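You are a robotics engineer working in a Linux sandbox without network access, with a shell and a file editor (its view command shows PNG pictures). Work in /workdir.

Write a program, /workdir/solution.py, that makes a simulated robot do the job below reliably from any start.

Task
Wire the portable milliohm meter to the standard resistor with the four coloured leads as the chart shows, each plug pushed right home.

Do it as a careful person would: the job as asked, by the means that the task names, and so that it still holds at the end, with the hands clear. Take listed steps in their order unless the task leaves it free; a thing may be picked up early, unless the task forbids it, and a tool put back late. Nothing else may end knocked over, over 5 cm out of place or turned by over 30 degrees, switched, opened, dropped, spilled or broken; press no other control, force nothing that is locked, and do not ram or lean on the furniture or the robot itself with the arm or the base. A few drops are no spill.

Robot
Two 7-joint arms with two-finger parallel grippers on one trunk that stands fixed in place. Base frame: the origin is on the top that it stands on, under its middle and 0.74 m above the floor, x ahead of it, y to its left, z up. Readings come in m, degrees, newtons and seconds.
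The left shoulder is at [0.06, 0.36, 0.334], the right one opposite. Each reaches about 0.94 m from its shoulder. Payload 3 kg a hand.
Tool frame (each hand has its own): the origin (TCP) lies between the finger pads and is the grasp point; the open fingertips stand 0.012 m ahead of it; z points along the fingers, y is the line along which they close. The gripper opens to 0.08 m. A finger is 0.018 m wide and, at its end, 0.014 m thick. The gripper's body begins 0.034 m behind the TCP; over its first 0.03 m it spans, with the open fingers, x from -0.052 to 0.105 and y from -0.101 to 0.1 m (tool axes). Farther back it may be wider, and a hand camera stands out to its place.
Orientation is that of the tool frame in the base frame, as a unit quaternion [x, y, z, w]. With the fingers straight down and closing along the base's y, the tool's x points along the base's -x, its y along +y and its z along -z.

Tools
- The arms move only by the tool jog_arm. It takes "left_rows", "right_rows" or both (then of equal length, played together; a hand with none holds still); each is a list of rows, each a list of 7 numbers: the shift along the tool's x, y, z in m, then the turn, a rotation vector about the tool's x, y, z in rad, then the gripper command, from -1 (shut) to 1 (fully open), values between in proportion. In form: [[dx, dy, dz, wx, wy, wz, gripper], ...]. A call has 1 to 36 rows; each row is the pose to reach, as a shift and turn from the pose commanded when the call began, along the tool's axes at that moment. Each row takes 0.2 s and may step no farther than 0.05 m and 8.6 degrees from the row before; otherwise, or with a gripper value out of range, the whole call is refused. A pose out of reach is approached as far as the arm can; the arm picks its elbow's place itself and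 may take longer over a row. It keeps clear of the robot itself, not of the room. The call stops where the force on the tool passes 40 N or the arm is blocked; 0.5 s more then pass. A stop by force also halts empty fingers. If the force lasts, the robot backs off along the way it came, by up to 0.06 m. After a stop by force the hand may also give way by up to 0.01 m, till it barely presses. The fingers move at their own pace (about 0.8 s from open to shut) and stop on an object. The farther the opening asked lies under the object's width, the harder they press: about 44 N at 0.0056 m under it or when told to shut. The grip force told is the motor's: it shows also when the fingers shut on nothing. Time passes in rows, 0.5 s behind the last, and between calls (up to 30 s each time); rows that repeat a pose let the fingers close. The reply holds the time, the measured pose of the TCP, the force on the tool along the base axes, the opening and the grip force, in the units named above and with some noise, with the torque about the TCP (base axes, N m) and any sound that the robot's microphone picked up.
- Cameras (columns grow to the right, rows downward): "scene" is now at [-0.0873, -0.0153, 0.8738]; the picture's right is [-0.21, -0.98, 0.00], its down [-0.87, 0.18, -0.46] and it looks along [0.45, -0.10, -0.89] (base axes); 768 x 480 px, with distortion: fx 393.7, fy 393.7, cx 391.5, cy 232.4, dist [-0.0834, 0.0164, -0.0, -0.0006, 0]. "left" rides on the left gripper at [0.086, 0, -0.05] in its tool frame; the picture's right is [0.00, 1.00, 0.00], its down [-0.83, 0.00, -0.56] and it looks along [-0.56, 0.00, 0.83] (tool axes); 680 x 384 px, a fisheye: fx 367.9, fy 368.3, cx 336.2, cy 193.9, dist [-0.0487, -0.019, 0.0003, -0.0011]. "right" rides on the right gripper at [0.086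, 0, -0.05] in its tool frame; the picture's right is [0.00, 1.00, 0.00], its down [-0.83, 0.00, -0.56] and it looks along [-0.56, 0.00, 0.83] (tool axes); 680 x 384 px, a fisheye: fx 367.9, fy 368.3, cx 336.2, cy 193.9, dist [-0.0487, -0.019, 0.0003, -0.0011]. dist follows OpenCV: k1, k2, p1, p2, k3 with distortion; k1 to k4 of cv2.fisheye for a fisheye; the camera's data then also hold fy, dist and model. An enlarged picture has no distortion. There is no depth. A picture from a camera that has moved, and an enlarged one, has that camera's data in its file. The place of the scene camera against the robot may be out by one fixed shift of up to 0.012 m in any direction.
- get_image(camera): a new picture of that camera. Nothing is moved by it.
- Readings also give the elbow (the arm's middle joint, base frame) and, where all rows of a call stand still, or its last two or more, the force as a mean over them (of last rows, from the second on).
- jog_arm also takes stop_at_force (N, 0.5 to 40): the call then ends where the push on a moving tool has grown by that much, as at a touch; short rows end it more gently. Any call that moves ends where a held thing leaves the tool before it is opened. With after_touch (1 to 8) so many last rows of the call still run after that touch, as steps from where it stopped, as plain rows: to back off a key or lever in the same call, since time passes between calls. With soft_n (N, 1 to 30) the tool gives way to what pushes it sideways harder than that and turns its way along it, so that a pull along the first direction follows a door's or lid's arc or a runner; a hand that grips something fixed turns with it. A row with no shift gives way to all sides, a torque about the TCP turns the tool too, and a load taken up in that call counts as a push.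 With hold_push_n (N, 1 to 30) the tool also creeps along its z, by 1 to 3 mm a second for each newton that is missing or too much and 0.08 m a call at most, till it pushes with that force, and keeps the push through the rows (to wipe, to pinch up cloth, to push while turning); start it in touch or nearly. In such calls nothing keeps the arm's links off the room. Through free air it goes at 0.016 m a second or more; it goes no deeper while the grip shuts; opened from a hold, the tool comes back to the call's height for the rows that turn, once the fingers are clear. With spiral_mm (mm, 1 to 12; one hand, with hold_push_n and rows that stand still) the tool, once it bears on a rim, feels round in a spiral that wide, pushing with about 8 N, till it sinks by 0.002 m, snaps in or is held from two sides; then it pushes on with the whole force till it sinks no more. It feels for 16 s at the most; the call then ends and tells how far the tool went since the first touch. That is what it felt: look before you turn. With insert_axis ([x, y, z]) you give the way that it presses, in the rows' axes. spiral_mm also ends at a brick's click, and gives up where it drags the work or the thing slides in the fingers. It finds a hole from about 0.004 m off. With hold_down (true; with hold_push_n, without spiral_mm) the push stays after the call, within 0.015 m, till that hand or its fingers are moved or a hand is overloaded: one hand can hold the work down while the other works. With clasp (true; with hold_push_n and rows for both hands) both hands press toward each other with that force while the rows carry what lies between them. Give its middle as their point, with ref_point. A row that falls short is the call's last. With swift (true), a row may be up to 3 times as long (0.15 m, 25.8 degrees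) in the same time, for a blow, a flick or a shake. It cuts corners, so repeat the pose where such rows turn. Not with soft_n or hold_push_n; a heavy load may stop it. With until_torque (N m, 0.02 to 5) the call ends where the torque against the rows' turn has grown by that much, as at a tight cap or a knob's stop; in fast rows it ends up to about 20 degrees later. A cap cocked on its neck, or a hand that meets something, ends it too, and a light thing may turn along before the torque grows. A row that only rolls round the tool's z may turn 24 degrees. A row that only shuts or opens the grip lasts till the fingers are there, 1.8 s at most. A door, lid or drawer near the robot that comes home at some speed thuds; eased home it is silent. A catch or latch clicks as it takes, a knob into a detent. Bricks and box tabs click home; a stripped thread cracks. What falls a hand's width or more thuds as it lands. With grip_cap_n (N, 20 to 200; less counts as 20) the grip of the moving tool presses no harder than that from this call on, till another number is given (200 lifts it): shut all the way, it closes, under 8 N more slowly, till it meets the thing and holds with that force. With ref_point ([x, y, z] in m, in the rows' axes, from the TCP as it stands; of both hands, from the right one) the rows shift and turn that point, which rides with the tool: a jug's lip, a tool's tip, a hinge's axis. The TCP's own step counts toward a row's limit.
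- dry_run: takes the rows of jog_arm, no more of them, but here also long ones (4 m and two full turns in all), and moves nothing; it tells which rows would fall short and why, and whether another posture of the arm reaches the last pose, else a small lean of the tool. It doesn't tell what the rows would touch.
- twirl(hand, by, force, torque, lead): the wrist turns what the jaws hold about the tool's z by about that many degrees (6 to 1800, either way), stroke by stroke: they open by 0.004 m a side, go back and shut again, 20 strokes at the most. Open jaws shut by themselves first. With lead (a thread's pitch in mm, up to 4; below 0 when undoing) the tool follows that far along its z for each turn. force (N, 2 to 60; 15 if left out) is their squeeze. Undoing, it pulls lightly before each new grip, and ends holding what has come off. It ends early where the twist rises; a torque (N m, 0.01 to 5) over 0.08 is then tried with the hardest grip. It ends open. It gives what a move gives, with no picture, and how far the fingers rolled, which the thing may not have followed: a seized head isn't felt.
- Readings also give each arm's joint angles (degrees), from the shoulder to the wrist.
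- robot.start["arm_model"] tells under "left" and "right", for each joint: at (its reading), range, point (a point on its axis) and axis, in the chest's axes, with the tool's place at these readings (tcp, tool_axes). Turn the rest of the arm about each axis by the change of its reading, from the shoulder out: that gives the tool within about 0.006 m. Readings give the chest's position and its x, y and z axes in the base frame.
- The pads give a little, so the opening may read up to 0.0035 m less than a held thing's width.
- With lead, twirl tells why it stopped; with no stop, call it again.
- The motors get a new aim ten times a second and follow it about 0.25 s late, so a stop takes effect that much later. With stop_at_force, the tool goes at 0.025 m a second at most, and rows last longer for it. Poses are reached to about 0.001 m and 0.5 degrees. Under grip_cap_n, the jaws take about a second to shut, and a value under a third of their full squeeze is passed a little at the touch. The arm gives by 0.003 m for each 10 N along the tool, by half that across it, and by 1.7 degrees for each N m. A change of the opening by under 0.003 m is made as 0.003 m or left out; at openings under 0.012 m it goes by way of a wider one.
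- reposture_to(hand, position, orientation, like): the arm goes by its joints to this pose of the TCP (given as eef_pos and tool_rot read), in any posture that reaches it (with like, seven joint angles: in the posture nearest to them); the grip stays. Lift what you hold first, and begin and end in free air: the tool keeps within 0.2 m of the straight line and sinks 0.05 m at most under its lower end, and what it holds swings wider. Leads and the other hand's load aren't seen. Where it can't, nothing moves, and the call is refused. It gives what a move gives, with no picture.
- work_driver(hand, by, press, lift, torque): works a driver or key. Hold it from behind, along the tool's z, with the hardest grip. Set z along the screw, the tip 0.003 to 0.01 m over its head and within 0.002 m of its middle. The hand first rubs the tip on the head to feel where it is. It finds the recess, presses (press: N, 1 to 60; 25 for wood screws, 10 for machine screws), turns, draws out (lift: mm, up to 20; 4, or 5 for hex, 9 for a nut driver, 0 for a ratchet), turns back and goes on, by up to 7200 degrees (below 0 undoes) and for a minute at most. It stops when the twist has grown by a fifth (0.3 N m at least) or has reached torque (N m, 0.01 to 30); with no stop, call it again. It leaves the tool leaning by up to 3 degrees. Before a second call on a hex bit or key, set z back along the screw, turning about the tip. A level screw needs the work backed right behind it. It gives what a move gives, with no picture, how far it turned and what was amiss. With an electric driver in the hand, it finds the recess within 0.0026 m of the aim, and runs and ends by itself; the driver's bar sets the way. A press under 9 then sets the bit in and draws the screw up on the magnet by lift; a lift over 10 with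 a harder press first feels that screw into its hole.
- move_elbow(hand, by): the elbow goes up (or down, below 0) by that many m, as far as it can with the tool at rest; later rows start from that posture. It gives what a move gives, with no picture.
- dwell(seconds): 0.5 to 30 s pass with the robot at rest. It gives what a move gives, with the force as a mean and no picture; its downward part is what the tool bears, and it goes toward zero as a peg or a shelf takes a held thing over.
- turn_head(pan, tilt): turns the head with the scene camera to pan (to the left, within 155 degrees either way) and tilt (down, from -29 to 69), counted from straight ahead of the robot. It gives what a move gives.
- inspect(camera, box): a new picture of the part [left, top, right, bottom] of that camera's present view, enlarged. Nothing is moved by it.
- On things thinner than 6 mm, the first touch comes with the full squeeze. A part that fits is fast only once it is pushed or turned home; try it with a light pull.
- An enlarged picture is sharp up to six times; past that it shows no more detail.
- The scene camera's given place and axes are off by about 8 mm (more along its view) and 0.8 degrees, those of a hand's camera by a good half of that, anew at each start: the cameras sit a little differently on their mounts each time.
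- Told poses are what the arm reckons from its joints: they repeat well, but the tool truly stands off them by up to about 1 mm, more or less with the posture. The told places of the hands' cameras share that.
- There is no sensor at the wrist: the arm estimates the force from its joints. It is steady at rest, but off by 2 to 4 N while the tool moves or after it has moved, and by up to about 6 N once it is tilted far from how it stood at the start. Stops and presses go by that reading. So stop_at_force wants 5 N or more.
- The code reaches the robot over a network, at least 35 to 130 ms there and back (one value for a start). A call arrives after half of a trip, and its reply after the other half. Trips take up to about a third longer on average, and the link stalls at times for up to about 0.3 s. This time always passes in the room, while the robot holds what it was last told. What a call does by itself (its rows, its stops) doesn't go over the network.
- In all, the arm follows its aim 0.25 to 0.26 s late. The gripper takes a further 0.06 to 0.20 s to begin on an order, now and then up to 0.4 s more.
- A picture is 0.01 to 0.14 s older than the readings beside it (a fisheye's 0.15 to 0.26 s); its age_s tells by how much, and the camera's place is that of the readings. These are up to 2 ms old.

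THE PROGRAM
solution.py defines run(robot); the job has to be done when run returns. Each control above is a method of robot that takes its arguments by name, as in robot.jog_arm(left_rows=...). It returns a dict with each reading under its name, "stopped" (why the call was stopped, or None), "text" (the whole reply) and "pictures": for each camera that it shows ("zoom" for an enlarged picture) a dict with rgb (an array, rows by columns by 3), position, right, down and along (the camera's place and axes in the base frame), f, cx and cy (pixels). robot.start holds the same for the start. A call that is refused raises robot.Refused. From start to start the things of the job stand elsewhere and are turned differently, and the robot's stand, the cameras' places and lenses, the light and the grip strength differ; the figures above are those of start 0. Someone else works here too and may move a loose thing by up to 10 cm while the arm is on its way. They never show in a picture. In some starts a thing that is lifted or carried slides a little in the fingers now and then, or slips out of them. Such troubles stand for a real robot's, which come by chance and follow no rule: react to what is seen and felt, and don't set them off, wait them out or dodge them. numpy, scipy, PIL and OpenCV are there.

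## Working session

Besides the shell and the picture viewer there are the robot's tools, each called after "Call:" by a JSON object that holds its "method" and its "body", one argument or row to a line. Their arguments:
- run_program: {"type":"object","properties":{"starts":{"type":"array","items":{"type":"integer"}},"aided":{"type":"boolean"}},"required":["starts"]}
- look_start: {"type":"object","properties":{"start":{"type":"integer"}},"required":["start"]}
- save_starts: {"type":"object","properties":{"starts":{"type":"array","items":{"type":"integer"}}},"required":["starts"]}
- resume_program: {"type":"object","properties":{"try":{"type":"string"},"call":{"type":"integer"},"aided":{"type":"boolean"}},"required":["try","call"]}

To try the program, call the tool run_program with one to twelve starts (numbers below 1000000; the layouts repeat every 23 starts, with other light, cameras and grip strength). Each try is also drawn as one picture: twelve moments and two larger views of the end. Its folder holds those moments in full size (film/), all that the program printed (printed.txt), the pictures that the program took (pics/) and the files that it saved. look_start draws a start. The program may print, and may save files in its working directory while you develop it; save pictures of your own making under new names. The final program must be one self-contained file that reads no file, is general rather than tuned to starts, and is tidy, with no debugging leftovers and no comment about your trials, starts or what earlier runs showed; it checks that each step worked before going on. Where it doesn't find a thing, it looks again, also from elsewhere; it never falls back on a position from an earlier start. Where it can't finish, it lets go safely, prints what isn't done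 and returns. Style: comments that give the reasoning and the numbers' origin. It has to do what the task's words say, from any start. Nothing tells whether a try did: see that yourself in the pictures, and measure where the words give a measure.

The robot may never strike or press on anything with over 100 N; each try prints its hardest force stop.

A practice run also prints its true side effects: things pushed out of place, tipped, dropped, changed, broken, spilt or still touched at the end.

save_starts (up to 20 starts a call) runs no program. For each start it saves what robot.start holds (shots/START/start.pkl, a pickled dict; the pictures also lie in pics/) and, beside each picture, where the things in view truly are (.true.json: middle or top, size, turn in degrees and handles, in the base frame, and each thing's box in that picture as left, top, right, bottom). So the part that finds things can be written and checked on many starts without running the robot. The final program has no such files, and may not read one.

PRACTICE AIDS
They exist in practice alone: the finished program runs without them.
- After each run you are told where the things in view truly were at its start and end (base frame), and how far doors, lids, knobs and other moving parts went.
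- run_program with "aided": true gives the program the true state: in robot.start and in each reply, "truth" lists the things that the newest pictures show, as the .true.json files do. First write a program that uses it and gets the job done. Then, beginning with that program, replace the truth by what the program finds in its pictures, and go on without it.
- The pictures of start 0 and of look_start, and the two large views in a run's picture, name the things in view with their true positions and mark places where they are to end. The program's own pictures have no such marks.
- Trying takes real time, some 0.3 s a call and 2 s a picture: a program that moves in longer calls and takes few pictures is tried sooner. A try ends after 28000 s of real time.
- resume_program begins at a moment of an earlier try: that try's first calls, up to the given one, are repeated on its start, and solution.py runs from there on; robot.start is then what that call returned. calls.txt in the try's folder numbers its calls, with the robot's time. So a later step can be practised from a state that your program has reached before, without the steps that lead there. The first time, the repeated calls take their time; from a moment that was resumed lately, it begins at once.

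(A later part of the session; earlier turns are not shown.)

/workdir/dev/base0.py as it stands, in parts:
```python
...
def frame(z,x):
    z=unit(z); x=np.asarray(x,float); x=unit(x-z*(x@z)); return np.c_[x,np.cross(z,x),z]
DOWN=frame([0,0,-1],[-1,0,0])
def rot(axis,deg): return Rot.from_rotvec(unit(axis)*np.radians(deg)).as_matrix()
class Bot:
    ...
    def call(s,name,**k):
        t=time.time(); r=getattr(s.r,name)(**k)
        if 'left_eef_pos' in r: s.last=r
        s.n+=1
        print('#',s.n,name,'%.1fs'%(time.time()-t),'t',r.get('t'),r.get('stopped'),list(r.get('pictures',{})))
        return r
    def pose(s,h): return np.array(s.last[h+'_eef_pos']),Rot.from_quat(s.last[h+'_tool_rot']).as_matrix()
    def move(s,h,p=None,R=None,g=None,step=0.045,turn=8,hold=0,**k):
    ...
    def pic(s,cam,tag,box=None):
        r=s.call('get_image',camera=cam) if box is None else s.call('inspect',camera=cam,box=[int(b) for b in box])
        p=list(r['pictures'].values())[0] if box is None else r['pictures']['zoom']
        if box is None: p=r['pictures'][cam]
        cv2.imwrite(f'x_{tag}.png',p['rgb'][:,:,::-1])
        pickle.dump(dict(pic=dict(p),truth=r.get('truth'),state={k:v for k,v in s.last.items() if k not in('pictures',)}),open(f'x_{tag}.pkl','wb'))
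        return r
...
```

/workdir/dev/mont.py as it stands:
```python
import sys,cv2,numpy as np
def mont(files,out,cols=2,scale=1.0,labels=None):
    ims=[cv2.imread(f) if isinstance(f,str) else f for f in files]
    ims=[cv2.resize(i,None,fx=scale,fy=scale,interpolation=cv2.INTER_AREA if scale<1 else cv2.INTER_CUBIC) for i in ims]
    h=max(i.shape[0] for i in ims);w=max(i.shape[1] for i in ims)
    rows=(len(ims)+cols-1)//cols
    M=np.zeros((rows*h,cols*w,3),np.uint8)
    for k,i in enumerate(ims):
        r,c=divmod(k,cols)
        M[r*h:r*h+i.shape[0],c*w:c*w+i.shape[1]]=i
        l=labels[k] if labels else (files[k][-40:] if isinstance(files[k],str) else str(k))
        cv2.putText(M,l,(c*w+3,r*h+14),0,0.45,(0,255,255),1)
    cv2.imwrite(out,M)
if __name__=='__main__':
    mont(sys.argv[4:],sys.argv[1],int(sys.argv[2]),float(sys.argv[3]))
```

View /tmp/a.png

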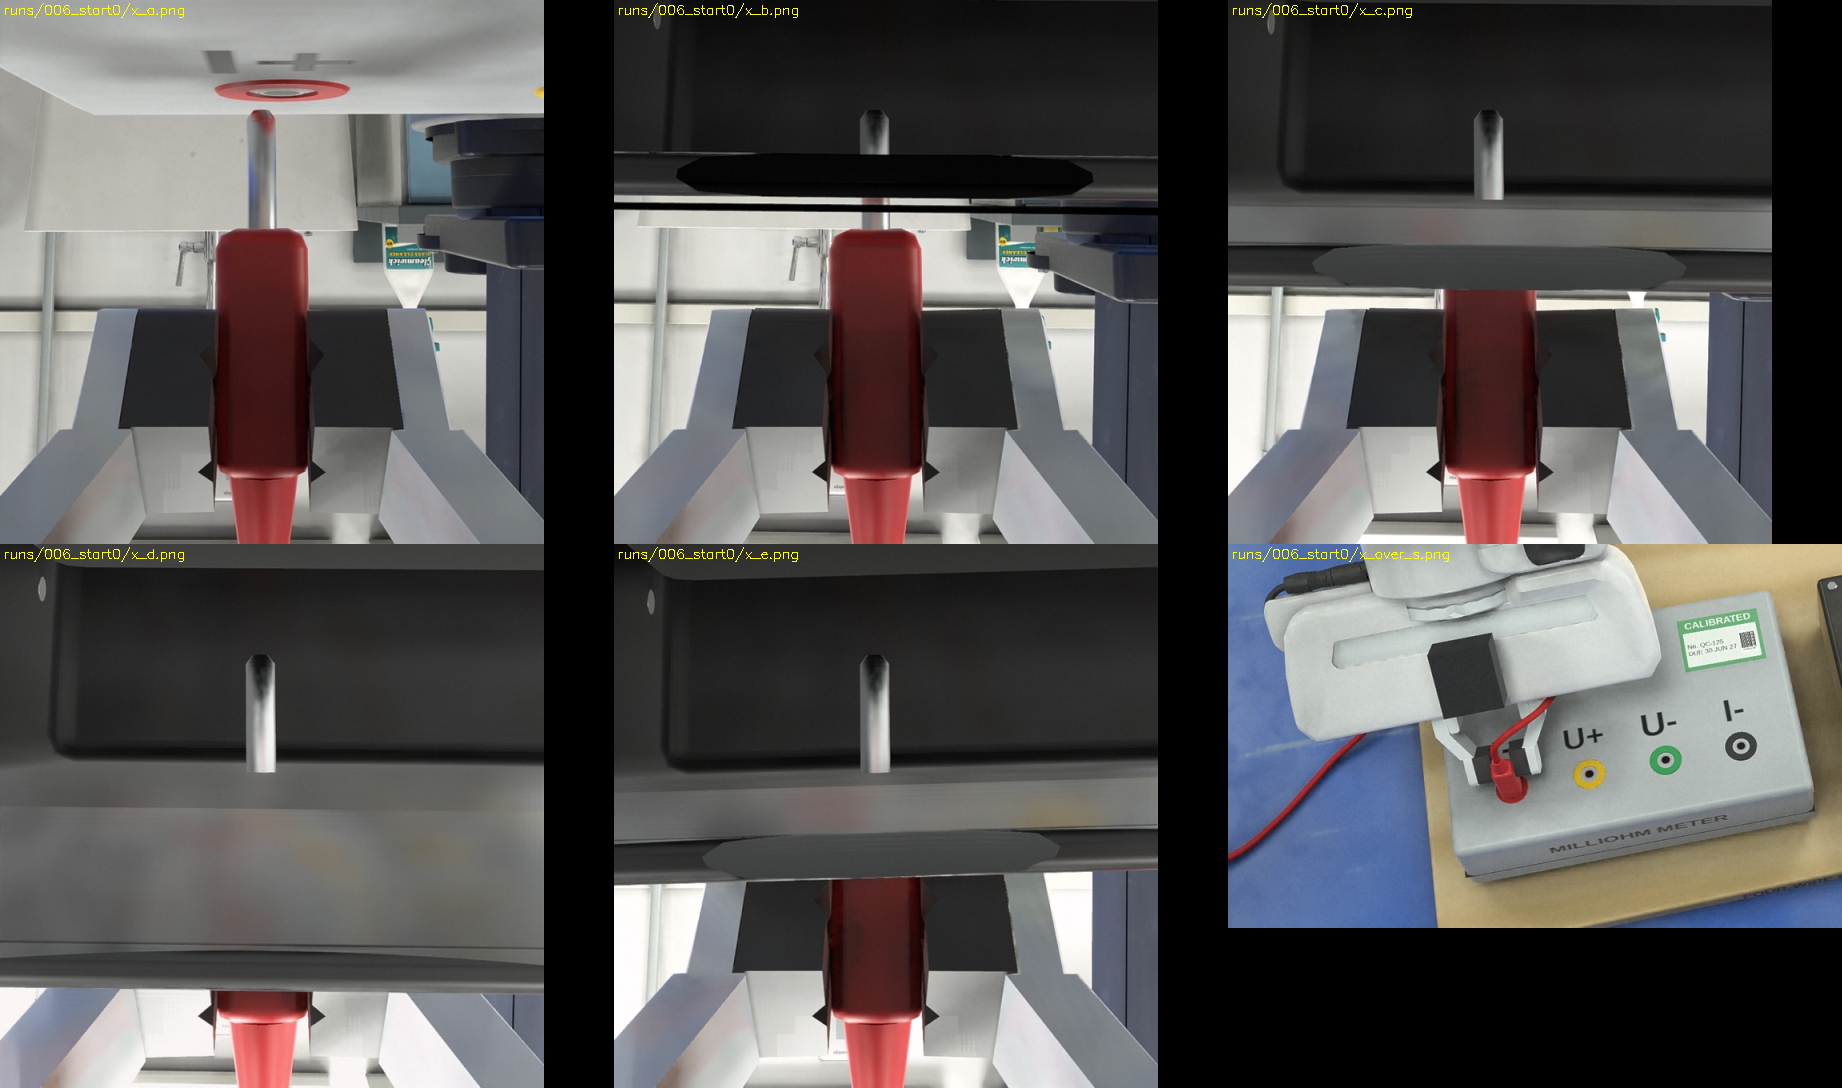

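```bash
cd /workdir; cat > dev/e5.py <<'E'
def run(robot):
    t0=time.time()
    b=Bot(robot); Z=np.array([0,0,1.])
    look=rot([0,1,0],34)@DOWN
    b.move('left',[0.4,0.26,0.33],DOWN,g=-0.4)
    b.move('left',[0.4,0.26,0.1],DOWN)
    b.move('right',[0.45,-0.45,0.3],DOWN,g=-0.4)
    for tilt in [0,20,40,45,50,55,60,65,-30,-35,-40,-45,-50]:
        R=rot([0,1,0],tilt)@DOWN
        if tilt<0: R=frame([np.sin(np.radians(tilt)),0,-np.cos(np.radians(tilt))],-Z)
        if tilt==-30: b.move('right',[0.47,-0.45,0.15],rot([0,0,1],90)@DOWN);b.move('right',[0.47,-0.45,0.15],R)
        low=max(-(R@c)[2] for c in [(0.009,0,0.012),(-0.009,0,0.012),(-0.052,0,-0.046),(0.0963,0,-0.043)])
        b.move('right',[0.47,-0.45,low+0.025],R,step=0.02)
        b.move('right',[0.47,-0.45,low+0.008],R,step=0.01)
        r=b.move('right',[0.47,-0.45,low-0.012],R,step=0.001,stop_at_force=6)
        p,R1=b.pose('right')
        print('TOUCH',tilt,'model %.4f'%low,p,'true tilt %.2f'%np.degrees(np.arccos(-R1[2,2])),r['right_contact_force'],r['right_wrist_torque'])
        b.move('right',[0.47,-0.45,low+0.04],R,step=0.02)
    b.move('right',[0.47,-0.45,0.2],rot([0,0,1],90)@DOWN)
    b.move('right',[0.35,-0.5,0.25],look)
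    p0,R0=b.pose('right')
    for (x,y,yaw) in [(0.143,-0.44,-86),(0.146,-0.48,-86),(0.116,-0.56,-111),(0.131,-0.523,-111),(0.108,-0.485,-62),(0.127,-0.52,-62),(0.202,-0.427,-54),(0.131,-0.461,-120),(0.151,-0.426,-117),(0.172,-0.368,-92),(0.173,-0.328,-92),(0.068,-0.629,-68),(0.084,-0.666,-68),(0.081,-0.229,-96),(0.085,-0.189,-96),(0.093,-0.215,-121),(0.114,-0.18,-121),(0.091,-0.192,-61),(0.111,-0.227,-61),(0.139,-0.234,-87),(0.141,-0.274,-87)]:
        a=np.radians(yaw-90); d=np.array([np.cos(a),np.sin(a),0])
        R=frame(d*np.sin(np.radians(50))-Z*np.cos(np.radians(50)),d)
        g=np.array([x,y,0.016])-d*0.02
        rows=[[*map(float,R0.T@(q-p0)),*map(float,Rot.from_matrix(R0.T@R).as_rotvec()),-0.4] for q in (g+Z*0.05-d*0.05,g+Z*0.015,g)]
        r=b.call('dry_run',right_rows=rows); print('DRY',x,y,yaw,r['text'],[k for k in r])
    print('WALL',t0,time.time())
E
cat dev/base0.py dev/e5.py > solution.py
```

```text
(no output)
```

Call:
{"method": "run_program", "body": {
  "starts": [0],
  "aided": true
}}

```text
start 0: the program ran to its end; ended at 99 s after 80 calls; force stops 0; side effects: none; picture: runs/007_start0/film.png
truly, at the start (base frame, m): yellow test lead middle [0.48, 0.479, 0.003]; yellow banana plug middle [0.392, 0.461, 0.006], turned -111.0 degrees; yellow banana plug middle [0.378, 0.423, 0.006], turned -111.0 degrees; red test lead middle [0.447, 0.361, 0.003]; red banana plug middle [0.299, 0.368, 0.006], turned -96.0 degrees; red banana plug middle [0.295, 0.328, 0.006], turned -96.0 degrees; black test lead middle [0.298, -0.448, 0.003]; black banana plug middle [0.143, -0.44, 0.006], turned -86.0 degrees; black banana plug middle [0.146, -0.48, 0.006], turned -86.0 degrees; green test lead middle [0.267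, -0.596, 0.003]; green banana plug middle [0.131, -0.523, 0.006], turned -111.0 degrees; green banana plug middle [0.116, -0.56, 0.006], turned -111.0 degrees; wiring chart middle [0.639, 0.0, 0.133], turned -90.0 degrees; portable milliohm meter middle [0.317, 0.05, 0.04], turned -90.0 degrees; notebook middle [0.635, 0.405, 0.007], turned 2.0 degrees; four-wire kit board middle [0.372, -0.04, 0.006], turned -90.0 degrees
truly, at the end (base frame, m): yellow test lead middle [0.48, 0.479, 0.003]; yellow banana plug middle [0.392, 0.461, 0.006], turned -111.0 degrees; yellow banana plug middle [0.378, 0.423, 0.006], turned -111.0 degrees; red test lead middle [0.447, 0.361, 0.003]; red banana plug middle [0.299, 0.368, 0.006], turned -96.0 degrees; red banana plug middle [0.295, 0.328, 0.006], turned -96.0 degrees; black test lead middle [0.298, -0.448, 0.003]; black banana plug middle [0.143, -0.44, 0.006], turned -86.0 degrees; black banana plug middle [0.146, -0.48, 0.006], turned -86.0 degrees; green test lead middle [0.267, -0.596, 0.003]; green banana plug middle [0.131, -0.523, 0.006], turned -111.0 degrees; green banana plug middle [0.116, -0.56, 0.006], turned -111.0 degrees; portable milliohm meter middle [0.317, 0.05, 0.04], turned -90.0 degrees; notebook middle [0.635, 0.405, 0.007], turned 2.0 degrees; four-wire kit board middle [0.372, -0.04, 0.006], turned -90.0 degrees; wiring chart middle [0.639, 0.0, 0.133], turned -90.0 degrees
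t None None []
DRY 0.172 -0.368 -92 every row is in reach ['stopped', 'text', 'every row is in reach', 'truth', 'pictures']
# 70 dry_run 0.1s t None None []
DRY 0.173 -0.328 -92 every row is in reach ['stopped', 'text', 'every row is in reach', 'truth', 'pictures']
# 71 dry_run 0.1s t None None []
DRY 0.068 -0.629 -68 every row is in reach ['stopped', 'text', 'every row is in reach', 'truth', 'pictures']
# 72 dry_run 0.1s t None None []
DRY 0.084 -0.666 -68 every row is in reach ['stopped', 'text', 'every row is in reach', 'truth', 'pictures']
# 73 dry_run 0.2s t None None []
DRY 0.081 -0.229 -96 right hand would fall short: row 2, 3 (row 2: the arm would meet the robot's body; short by 0.063 m and 0.0 degrees; no clear posture reaches the last pose from here) ['stopped', 'text', 'right hand would fall short', 'truth', 'pictures']
# 74 dry_run 0.2s t None None []
DRY 0.085 -0.189 -96 right hand would fall short: row 2, 3 (row 2: the arm would meet the robot's body; short by 0.029 m and 0.0 degrees; no clear posture reaches the last pose from here; it does with the tool turned by [-10.0, 1.0, 11.0] degrees about the base axes) ['stopped', 'text', 'right hand would fall short', 'truth', 'pictures']
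# 75 dry_run 0.2s t None None []
DRY 0.093 -0.215 -121 right hand would fall short: row 1, 2, 3 (row 1: the arm would meet the robot's body; short by 0.06 m and 5.0 degrees; no clear posture reaches the last pose from here) ['stopped', 'text', 'right hand would fall short', 'truth', 'pictures']
# 76 dry_run 0.2s t None None []
DRY 0.114 -0.18 -121 right hand would fall short: row 1, 2, 3 (row 1: the arm would meet the robot's body; short by 0.031 m and 3.0 degrees; no clear posture reaches the last pose from here; it does with the tool turned by [-17.0, 10.0, 23.0] degrees about the base axes) ['stopped', 'text', 'right hand would fall short', 'truth', 'pictures']
# 77 dry_run 0.1s t None None []
DRY 0.091 -0.192 -61 every row is in reach ['stopped', 'text', 'every row is in reach', 'truth', 'pictures']
# 78 dry_run 0.1s t None None []
DRY 0.111 -0.227 -61 every row is in reach ['stopped', 'text', 'every row is in reach', 'truth', 'pictures']
# 79 dry_run 0.1s t None None []
DRY 0.139 -0.234 -87 every row is in reach ['stopped', 'text', 'every row is in reach', 'truth', 'pictures']
# 80 dry_run 0.1s t None None []
DRY 0.141 -0.274 -87 every row is in reach ['stopped', 'text', 'every row is in reach', 'truth', 'pictures']
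WALL 1798695643.7504337 1798695726.8224676
```

```bash
cd /workdir; R=$(ls -d runs/* | tail -1); grep -v "^#\|^    " $R/printed.txt | cut -c1-900; grep dry $R/printed.txt | head -30
```

```text
TOUCH 0 model 0.0120 [ 0.4699 -0.4492  0.0124] true tilt 0.11 [-1.1, 0.4, 1.2] [-0.09, -0.05, 0.03]
TOUCH 20 model 0.0144 [ 0.4697 -0.45    0.0145] true tilt 19.92 [0.1, 0.1, 0.6] [0.03, 0.2, -0.07]
TOUCH 40 model 0.0150 [ 0.4701 -0.4499  0.0151] true tilt 40.24 [0.5, -0.5, 0.0] [0.03, 0.06, -0.16]
TOUCH 45 model 0.0148 [ 0.4704 -0.4506  0.015 ] true tilt 44.67 [-0.9, 0.5, -0.5] [-0.03, 0.2, 0.08]
TOUCH 50 model 0.0146 [ 0.4707 -0.4499  0.0145] true tilt 50.05 [0.5, 0.4, 0.7] [-0.06, 0.01, 0.04]
TOUCH 55 model 0.0162 [ 0.4707 -0.4497  0.0164] true tilt 54.77 [0.4, 0.0, -0.3] [0.03, -0.06, 0.07]
TOUCH 60 model 0.0220 [ 0.4709 -0.4504  0.0223] true tilt 60.00 [0.4, -1.4, -0.4] [0.11, 0.14, -0.29]
TOUCH 65 model 0.0277 [ 0.4699 -0.4497  0.0284] true tilt 65.25 [0.7, 0.3, -1.1] [-0.05, 0.1, 0.02]
TOUCH -30 model 0.0149 [ 0.47   -0.4497  0.0151] true tilt 29.66 [0.4, -1.1, 0.5] [0.0, 0.03, -0.03]
TOUCH -35 model 0.0200 [ 0.4695 -0.45    0.015 ] true tilt 34.80 [1.3, -0.9, 0.4] [-0.06, -0.03, 0.01]
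TOUCH -40 model 0.0290 [ 0.4708 -0.4504  0.0233] true tilt 39.88 [-0.4, -1.5, -1.3] [-0.05, -0.03, 0.02]
TOUCH -45 model 0.0377 [ 0.4703 -0.4506  0.0325] true tilt 44.77 [0.6, 0.1, 0.3] [-0.02, 0.03, 0.09]
TOUCH -50 model 0.0461 [ 0.4703 -0.4501  0.0417] true tilt 50.05 [-0.9, -1.1, 0.7] [-0.07, -0.1, -0.18]
DRY 0.143 -0.44 -86 every row is in reach ['stopped', 'text', 'every row is in reach', 'truth', 'pictures']
DRY 0.146 -0.48 -86 every row is in reach ['stopped', 'text', 'every row is in reach', 'truth', 'pictures']
DRY 0.116 -0.56 -111 every row is in reach ['stopped', 'text', 'every row is in reach', 'truth', 'pictures']
DRY 0.131 -0.523 -111 every row is in reach ['stopped', 'text', 'every row is in reach', 'truth', 'pictures']
DRY 0.108 -0.485 -62 right hand would fall short: row 1, 2, 3 (row 1: the arm would meet the robot's body; short by 0.025 m and 3.0 degrees; no clear posture reaches the last pose from here) ['stopped', 'text', 'right hand would fall short', 'truth', 'pictures']
DRY 0.127 -0.52 -62 right hand would fall short: row 2, 3 (row 2: the arm would meet the robot's body; short by 0.048 m and 0.0 degrees; no clear posture reaches the last pose from here; it does with the tool turned by [9.0, 5.0, -11.0] degrees about the base axes) ['stopped', 'text', 'right hand would fall short', 'truth', 'pictures']
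DRY 0.202 -0.427 -54 every row is in reach ['stopped', 'text', 'every row is in reach', 'truth', 'pictures']
DRY 0.131 -0.461 -120 every row is in reach ['stopped', 'text', 'every row is in reach', 'truth', 'pictures']
DRY 0.151 -0.426 -117 every row is in reach ['stopped', 'text', 'every row is in reach', 'truth', 'pictures']
DRY 0.172 -0.368 -92 every row is in reach ['stopped', 'text', 'every row is in reach', 'truth', 'pictures']
DRY 0.173 -0.328 -92 every row is in reach ['stopped', 'text', 'every row is in reach', 'truth', 'pictures']
DRY 0.068 -0.629 -68 every row is in reach ['stopped', 'text', 'every row is in reach', 'truth', 'pictures']
DRY 0.084 -0.666 -68 every row is in reach ['stopped', 'text', 'every row is in reach', 'truth', 'pictures']
DRY 0.081 -0.229 -96 right hand would fall short: row 2, 3 (row 2: the arm would meet the robot's body; short by 0.063 m and 0.0 degrees; no clear posture reaches the last pose from here) ['stopped', 'text', 'right hand would fall short', 'truth', 'pictures']
DRY 0.085 -0.189 -96 right hand would fall short: row 2, 3 (row 2: the arm would meet the robot's body; short by 0.029 m and 0.0 degrees; no clear posture reaches the last pose from here; it does with the tool turned by [-10.0, 1.0, 11.0] degrees about the base axes) ['stopped', 'text', 'right hand would fall short', 'truth', 'pictures']
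DRY 0.093 -0.215 -121 right hand would fall short: row 1, 2, 3 (row 1: the arm would meet the robot's body; short by 0.06 m and 5.0 degrees; no clear posture reaches the last pose from here) ['stopped', 'text', 'right hand would fall short', 'truth', 'pictures']
DRY 0.114 -0.18 -121 right hand would fall short: row 1, 2, 3 (row 1: the arm would meet the robot's body; short by 0.031 m and 3.0 degrees; no clear posture reaches the last pose from here; it does with the tool turned by [-17.0, 10.0, 23.0] degrees about the base axes) ['stopped', 'text', 'right hand would fall short', 'truth', 'pictures']
DRY 0.091 -0.192 -61 every row is in reach ['stopped', 'text', 'every row is in reach', 'truth', 'pictures']
DRY 0.111 -0.227 -61 every row is in reach ['stopped', 'text', 'every row is in reach', 'truth', 'pictures']
DRY 0.139 -0.234 -87 every row is in reach ['stopped', 'text', 'every row is in reach', 'truth', 'pictures']
DRY 0.141 -0.274 -87 every row is in reach ['stopped', 'text', 'every row is in reach', 'truth', 'pictures']
WALL 1798695643.7504337 1798695726.8224676
# 60 dry_run 0.4s t None None []
# 61 dry_run 0.1s t None None []
# 62 dry_run 0.1s t None None []
# 63 dry_run 0.1s t None None []
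# 64 dry_run 0.2s t None None []
# 65 dry_run 0.2s t None None []
# 66 dry_run 0.1s t None None []
# 67 dry_run 0.1s t None None []
# 68 dry_run 0.1s t None None []
# 69 dry_run 0.1s t None None []
# 70 dry_run 0.1s t None None []
# 71 dry_run 0.1s t None None []
# 72 dry_run 0.1s t None None []
# 73 dry_run 0.2s t None None []
# 74 dry_run 0.2s t None None []
# 75 dry_run 0.2s t None None []
# 76 dry_run 0.2s t None None []
# 77 dry_run 0.1s t None None []
# 78 dry_run 0.1s t None None []
# 79 dry_run 0.1s t None None []
# 80 dry_run 0.1s t None None []
```

```bash
cd /workdir; cat > dev/e6.py <<'E'
def view(target,dist,yaw,tilt):
    R=rot([0,0,1],yaw)@rot([0,1,0],tilt)@DOWN
    return np.array(target)-R@(np.array([-0.5622,0,0.827])*dist+[0.086,0,-0.05]),R
def run(robot):
    t0=time.time()
    b=Bot(robot); Z=np.array([0,0,1.])
    for h in('left','right'):
        p,R=b.pose(h); b.move(h,[min(p[0],0.5),p[1],max(p[2],0.33)])
    b.move('left',*view([0.3,0.36,0],0.37,0,34)); r=b.pic('left','sl')
    b.move('right',*view([0.28,-0.55,0],0.37,0,34)); r=b.pic('right','sr')
    b.pic('scene','scene')
    for h,s in(('left',1),('right',-1)):
        b.move(h,*view([0.32,-0.1,0.068],0.3,0,34)); r=b.pic(h,h+'0')
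        m=np.mean([t['centre'] for t in r['truth'] if t['name'] in('standard resistor','portable milliohm meter')],0)+[-0.02,0.01,0.028]
        b.move(h,*view(m,0.24,-90*s,20)); r=b.pic(h,h+'1')
        b.move(h,*view(m,0.2,-180*s,0)); r=b.pic(h,h+'2')
        R=rot([0,0,1],180)@rot([0,1,0],-39)@DOWN
        b.move(h,m+[0.06,0,0.13],R); r=b.pic(h,h+'3')
        b.move(h,*view(m+[0.1,0.2*s,0],0.3,-90*s,20))
        b.move(h,*view([0.3,0.36,0] if s>0 else [0.28,-0.55,0],0.37,0,34)); r=b.pic(h,h+'_s')
        for col in (('red','yellow') if s>0 else ('black','green')):
            c=[t['centre'] for t in r['truth'] if t['name']==col+' banana plug']
            if c:
                b.move(h,*view(np.mean(c,0)+[0.015,0,0],0.19,0,55)); b.pic(h,col)
        b.move(h,*view([0.3,0.36,0] if s>0 else [0.28,-0.55,0],0.37,0,34))
    print('WALL',t0,time.time()); print(' '*3000)
E
cat dev/base0.py dev/e6.py > solution.py
```

```text
(no output)
```

Call:
{"method": "run_program", "body": {
  "starts": [1,4,7,9,13,21],
  "aided": true
}}

```text
start 1: the program ran to its end; ended at 50 s after 39 calls; force stops 0; side effects: none; picture: runs/008_start1/film.png
truly, at the start (base frame, m): yellow test lead middle [0.439, 0.466, 0.009]; yellow banana plug middle [0.286, 0.465, 0.006], turned -83.0 degrees; yellow banana plug middle [0.291, 0.426, 0.006], turned -83.0 degrees; red test lead middle [0.399, 0.436, 0.003]; red banana plug middle [0.262, 0.364, 0.006], turned -55.0 degrees; red banana plug middle [0.285, 0.332, 0.006], turned -55.0 degrees; black test lead middle [0.314, -0.483, 0.003]; green test lead middle [0.391, -0.608, 0.003]; green banana plug middle [0.252, -0.539, 0.006], turned -109.0 degrees; green banana plug middle [0.239, -0.577,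 0.006], turned -109.0 degrees; wiring chart middle [0.592, -0.003, 0.133], turned -89.0 degrees; notebook middle [0.585, 0.405, 0.007], turned 2.0 degrees; tumble drum middle [0.9, -0.371, 0.231], turned to 0.0 degrees (shut 0.0, open 360.0); standard resistor middle [0.267, -0.16, 0.04], turned -90.0 degrees
truly, at the end (base frame, m): yellow test lead middle [0.439, 0.466, 0.009]; yellow banana plug middle [0.286, 0.465, 0.006], turned -83.0 degrees; yellow banana plug middle [0.291, 0.426, 0.006], turned -83.0 degrees; red test lead middle [0.399, 0.436, 0.003]; red banana plug middle [0.262, 0.364, 0.006], turned -55.0 degrees; red banana plug middle [0.285, 0.332, 0.006], turned -55.0 degrees; black test lead middle [0.314, -0.483, 0.003]; black banana plug middle [0.172, -0.421, 0.006], turned -106.0 degrees; black banana plug middle [0.161, -0.459, 0.006], turned -106.0 degrees; green test lead middle [0.391, -0.608, 0.003]; green banana plug middle [0.252, -0.539, 0.006], turned -109.0 degrees; green banana plug middle [0.239, -0.577, 0.006], turned -109.0 degrees; notebook middle [0.585, 0.405, 0.007], turned 2.0 degrees; portable milliohm meter middle [0.267, 0.05, 0.04], turned -90.0 degrees
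truly, parts that move: tumble drum turns from 0 (shut) to 360 (open) degrees: 0 at the start, 0 to 0 on the way, 0 at the end

start 4: the program ran to its end; ended at 52 s after 39 calls; force stops 0; side effects: none; picture: runs/008_start4/film.png
truly, at the start (base frame, m): yellow test lead middle [0.292, 0.245, 0.003]; yellow banana plug middle [0.141, 0.274, 0.006], turned -93.0 degrees; yellow banana plug middle [0.139, 0.234, 0.006], turned -93.0 degrees; red test lead middle [0.395, 0.311, 0.003]; red banana plug middle [0.24, 0.303, 0.006], turned -79.0 degrees; red banana plug middle [0.247, 0.264, 0.006], turned -79.0 degrees; black test lead middle [0.355, -0.609, 0.003]; black banana plug middle [0.228, -0.52, 0.006], turned -114.0 degrees; black banana plug middle [0.211, -0.555, 0.006], turned -116.0 degrees; green test lead middle [0.439, -0.593, 0.004]; green banana plug middle [0.283, -0.621, 0.006], turned -71.0 degrees; green banana plug middle [0.303, -0.657, 0.006], turned -80.0 degrees; wiring chart middle [0.639, -0.1, 0.133], turned -90.0 degrees; standard resistor middle [0.317, -0.26, 0.04], turned -90.0 degrees; portable milliohm meter middle [0.317, -0.05, 0.04], turned -90.0 degrees; four-wire kit board middle [0.372, -0.14, 0.006], turned -90.0 degrees
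truly, at the end (base frame, m): yellow test lead middle [0.292, 0.245, 0.003]; yellow banana plug middle [0.141, 0.274, 0.006], turned -93.0 degrees; yellow banana plug middle [0.139, 0.234, 0.006], turned -93.0 degrees; red test lead middle [0.395, 0.311, 0.003]; red banana plug middle [0.24, 0.303, 0.006], turned -79.0 degrees; red banana plug middle [0.247, 0.264, 0.006], turned -79.0 degrees; black test lead middle [0.355, -0.609, 0.003]; black banana plug middle [0.228, -0.52, 0.006], turned -114.0 degrees; black banana plug middle [0.211, -0.555, 0.006], turned -116.0 degrees; green test lead middle [0.439, -0.593, 0.004]; green banana plug middle [0.283, -0.621, 0.006], turned -71.0 degrees; green banana plug middle [0.303, -0.657, 0.006], turned -80.0 degrees; standard resistor middle [0.317, -0.26, 0.04], turned -90.0 degrees; notebook middle [0.635, 0.305, 0.007], turned 2.0 degrees

start 7: the program ran to its end; ended at 54 s after 39 calls; force stops 0; side effects: none; picture: runs/008_start7/film.png
truly, at the start (base frame, m): yellow test lead middle [0.407, 0.351, 0.003]; yellow banana plug middle [0.26, 0.3, 0.006], turned -63.0 degrees; yellow banana plug middle [0.278, 0.264, 0.006], turned -63.0 degrees; red test lead middle [0.236, 0.225, 0.003]; red banana plug middle [0.081, 0.229, 0.006], turned -84.0 degrees; red banana plug middle [0.085, 0.189, 0.006], turned -84.0 degrees; black test lead middle [0.246, -0.664, 0.003]; black banana plug middle [0.14, -0.554, 0.006], turned -124.0 degrees; black banana plug middle [0.107, -0.59, 0.006], turned -117.0 degrees; green test lead middle [0.293, -0.642, 0.004]; green banana plug middle [0.143, -0.636, 0.006], turned -78.0 degrees; green banana plug middle [0.139, -0.681, 0.006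], turned -87.0 degrees; wiring chart middle [0.589, -0.15, 0.133], turned -90.0 degrees; notebook middle [0.585, 0.255, 0.007], turned 2.0 degrees; portable milliohm meter middle [0.267, -0.1, 0.04], turned -90.0 degrees; four-wire kit board middle [0.322, -0.19, 0.006], turned -90.0 degrees
truly, at the end (base frame, m): yellow test lead middle [0.407, 0.351, 0.003]; yellow banana plug middle [0.26, 0.3, 0.006], turned -63.0 degrees; yellow banana plug middle [0.278, 0.264, 0.006], turned -63.0 degrees; red test lead middle [0.236, 0.225, 0.003]; red banana plug middle [0.081, 0.229, 0.006], turned -84.0 degrees; red banana plug middle [0.085, 0.189, 0.006], turned -84.0 degrees; black test lead middle [0.246, -0.664, 0.003]; black banana plug middle [0.14, -0.554, 0.006], turned -124.0 degrees; black banana plug middle [0.107, -0.59, 0.006], turned -117.0 degrees; green test lead middle [0.293, -0.642, 0.004]; green banana plug middle [0.143, -0.636, 0.006], turned -78.0 degrees; green banana plug middle [0.139, -0.681, 0.006], turned -87.0 degrees; standard resistor middle [0.267, -0.31, 0.04], turned -90.0 degrees; notebook middle [0.585, 0.255, 0.007], turned 2.0 degrees

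start 9: the program ran to its end; ended at 56 s after 39 calls; force stops 0; side effects: none; picture: runs/008_start9/film.png
truly, at the start (base frame, m): yellow test lead middle [0.332, 0.351, 0.004]; yellow banana plug middle [0.2, 0.428, 0.006], turned -110.0 degrees; yellow banana plug middle [0.18, 0.393, 0.006], turned -113.0 degrees; red test lead middle [0.371, 0.338, 0.004]; red banana plug middle [0.216, 0.341, 0.006], turned -87.0 degrees; red banana plug middle [0.221, 0.299, 0.006], turned -85.0 degrees; black test lead middle [0.467, -0.553, 0.003]; black banana plug middle [0.328, -0.484, 0.006], turned -109.0 degrees; black banana plug middle [0.315, -0.522, 0.006], turned -109.0 degrees; green test lead middle [0.361, -0.445, 0.005]; green banana plug middle [0.216, -0.494, 0.006], turned -62.0 degrees; green banana plug middle [0.235, -0.529, 0.006], turned -62.0 degrees; wiring chart middle [0.639, -0.05, 0.133], turned -90.0 degrees; standard resistor middle [0.317, -0.21, 0.04], turned -90.0 degrees; notebook middle [0.635, 0.355, 0.007], turned 2.0 degrees; portable milliohm meter middle [0.317, 0.0, 0.04], turned -90.0 degrees
truly, at the end (base frame, m): yellow test lead middle [0.332, 0.351, 0.004]; yellow banana plug middle [0.2, 0.428, 0.006], turned -110.0 degrees; yellow banana plug middle [0.18, 0.393, 0.006], turned -113.0 degrees; red test lead middle [0.371, 0.338, 0.004]; red banana plug middle [0.216, 0.341, 0.006], turned -87.0 degrees; red banana plug middle [0.221, 0.299, 0.006], turned -85.0 degrees; black test lead middle [0.467, -0.553, 0.003]; black banana plug middle [0.328, -0.484, 0.006], turned -109.0 degrees; black banana plug middle [0.315, -0.522, 0.006], turned -109.0 degrees; green test lead middle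 [0.361, -0.445, 0.005]; green banana plug middle [0.216, -0.494, 0.006], turned -62.0 degrees; green banana plug middle [0.235, -0.529, 0.006], turned -62.0 degrees; notebook middle [0.635, 0.355, 0.007], turned 2.0 degrees; standard resistor middle [0.317, -0.21, 0.04], turned -90.0 degrees; portable milliohm meter middle [0.317, 0.0, 0.04], turned -90.0 degrees

start 13: the program ran to its end; ended at 52 s after 39 calls; force stops 0; side effects: none; picture: runs/008_start13/film.png
truly, at the start (base frame, m): yellow test lead middle [0.324, 0.391, 0.003]; yellow banana plug middle [0.186, 0.436, 0.006], turned -117.0 degrees; yellow banana plug middle [0.168, 0.401, 0.006], turned -117.0 degrees; red test lead middle [0.45, 0.352, 0.003]; red banana plug middle [0.315, 0.364, 0.006], turned -112.0 degrees; red banana plug middle [0.3, 0.326, 0.006], turned -112.0 degrees; black test lead middle [0.492, -0.541, 0.003]; black banana plug middle [0.372, -0.436, 0.006], turned -125.0 degrees; black banana plug middle [0.357, -0.474, 0.006], turned -120.0 degrees; green test lead middle [0.463, -0.564, 0.004]; green banana plug middle [0.315, -0.516, 0.006], turned -102.0 degrees; green banana plug middle [0.309, -0.555, 0.006], turned -102.0 degrees; wiring chart middle [0.642, 0.058, 0.133], turned -89.0 degrees; notebook middle [0.635, 0.405, 0.007], turned 2.0 degrees; standard resistor middle [0.317, -0.16, 0.04], turned -90.0 degrees; portable milliohm meter middle [0.317, 0.05, 0.04], turned -90.0 degrees
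truly, at the end (base frame, m): yellow test lead middle [0.324, 0.391, 0.003]; yellow banana plug middle [0.186, 0.436, 0.006], turned -117.0 degrees; yellow banana plug middle [0.168, 0.401, 0.006], turned -117.0 degrees; red test lead middle [0.45, 0.352, 0.003]; red banana plug middle [0.315, 0.364, 0.006], turned -112.0 degrees; red banana plug middle [0.3, 0.326, 0.006], turned -112.0 degrees; black test lead middle [0.492, -0.541, 0.003]; black banana plug middle [0.372, -0.436, 0.006], turned -125.0 degrees; black banana plug middle [0.357, -0.474, 0.006], turned -120.0 degrees; green test lead middle [0.463, -0.564, 0.004]; green banana plug middle [0.315, -0.516, 0.006], turned -102.0 degrees; green banana plug middle [0.309, -0.555, 0.006], turned -102.0 degrees; portable milliohm meter middle [0.317, 0.05, 0.04], turned -90.0 degrees; notebook middle [0.635, 0.405, 0.007], turned 2.0 degrees

start 21: the program ran to its end; ended at 51 s after 39 calls; force stops 0; side effects: none; picture: runs/008_start21/film.png
truly, at the start (base frame, m): yellow test lead middle [0.251, 0.188, 0.003]; yellow banana plug middle [0.106, 0.241, 0.006], turned -103.0 degrees; yellow banana plug middle [0.097, 0.202, 0.006], turned -103.0 degrees; red test lead middle [0.328, 0.291, 0.003]; red banana plug middle [0.184, 0.234, 0.007], turned -61.0 degrees; red banana plug middle [0.202, 0.199, 0.006], turned -61.0 degrees; black test lead middle [0.346, -0.614, 0.003]; black banana plug middle [0.204, -0.547, 0.006], turned -104.0 degrees; black banana plug middle [0.195, -0.588, 0.006], turned -106.0 degrees; green test lead middle [0.219, -0.59, 0.003]; green banana plug middle [0.068, -0.629, 0.006], turned -68.0 degrees; green banana plug middle [0.084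, -0.666, 0.006], turned -68.0 degrees; wiring chart middle [0.589, -0.15, 0.133], turned -90.0 degrees; portable milliohm meter middle [0.267, -0.1, 0.04], turned -90.0 degrees; four-wire kit board middle [0.322, -0.19, 0.006], turned -90.0 degrees; notebook middle [0.585, 0.255, 0.007], turned 2.0 degrees
truly, at the end (base frame, m): yellow test lead middle [0.251, 0.188, 0.003]; yellow banana plug middle [0.106, 0.241, 0.006], turned -103.0 degrees; yellow banana plug middle [0.097, 0.202, 0.006], turned -103.0 degrees; red test lead middle [0.328, 0.291, 0.003]; red banana plug middle [0.184, 0.234, 0.007], turned -61.0 degrees; red banana plug middle [0.202, 0.199, 0.006], turned -61.0 degrees; black test lead middle [0.346, -0.614, 0.003]; black banana plug middle [0.204, -0.547, 0.006], turned -104.0 degrees; black banana plug middle [0.195, -0.588, 0.006], turned -106.0 degrees; green test lead middle [0.219, -0.59, 0.003]; green banana plug middle [0.068, -0.629, 0.006], turned -68.0 degrees; green banana plug middle [0.084, -0.666, 0.006], turned -68.0 degrees; standard resistor middle [0.267, -0.31, 0.04], turned -90.0 degrees; notebook middle [0.585, 0.255, 0.007], turned 2.0 degrees
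```

```bash
cd /workdir; grep WALL runs/*/printed.txt
```

```text
runs/007_start0/printed.txt:WALL 1798695643.7504337 1798695726.8224676
runs/008_start1/printed.txt:WALL 1798695897.0223887 1798695949.128356
runs/008_start13/printed.txt:WALL 1798695881.369581 1798695935.5142262
runs/008_start21/printed.txt:WALL 1798695880.6070042 1798695933.3778737
runs/008_start4/printed.txt:WALL 1798695880.44558 1798695935.0036254
runs/008_start7/printed.txt:WALL 1798695897.6786084 1798695951.4727063
runs/008_start9/printed.txt:WALL 1798695880.531036 1798695937.0509982
```

```bash
cd /workdir; python3 dev/mont.py /tmp/a.png 3 0.9 runs/008_start{1,9,21,4,7,13}/x_sl.png runs/008_start{1,9,21,4,7,13}/x_sr.png; python3 dev/mont.py /tmp/b.png 3 0.8 runs/008_start21/x_{left0,left1,left2,left3,right0,right1,right2,right3,red,yellow,black,green}.png; grep -h "err mm" runs/008*/printed.txt | awk -F'deg ' '{split($2,a," "); if (a[1]>1.0) print}' | cut -c1-220 | head -20
```

```text
(no output)
```

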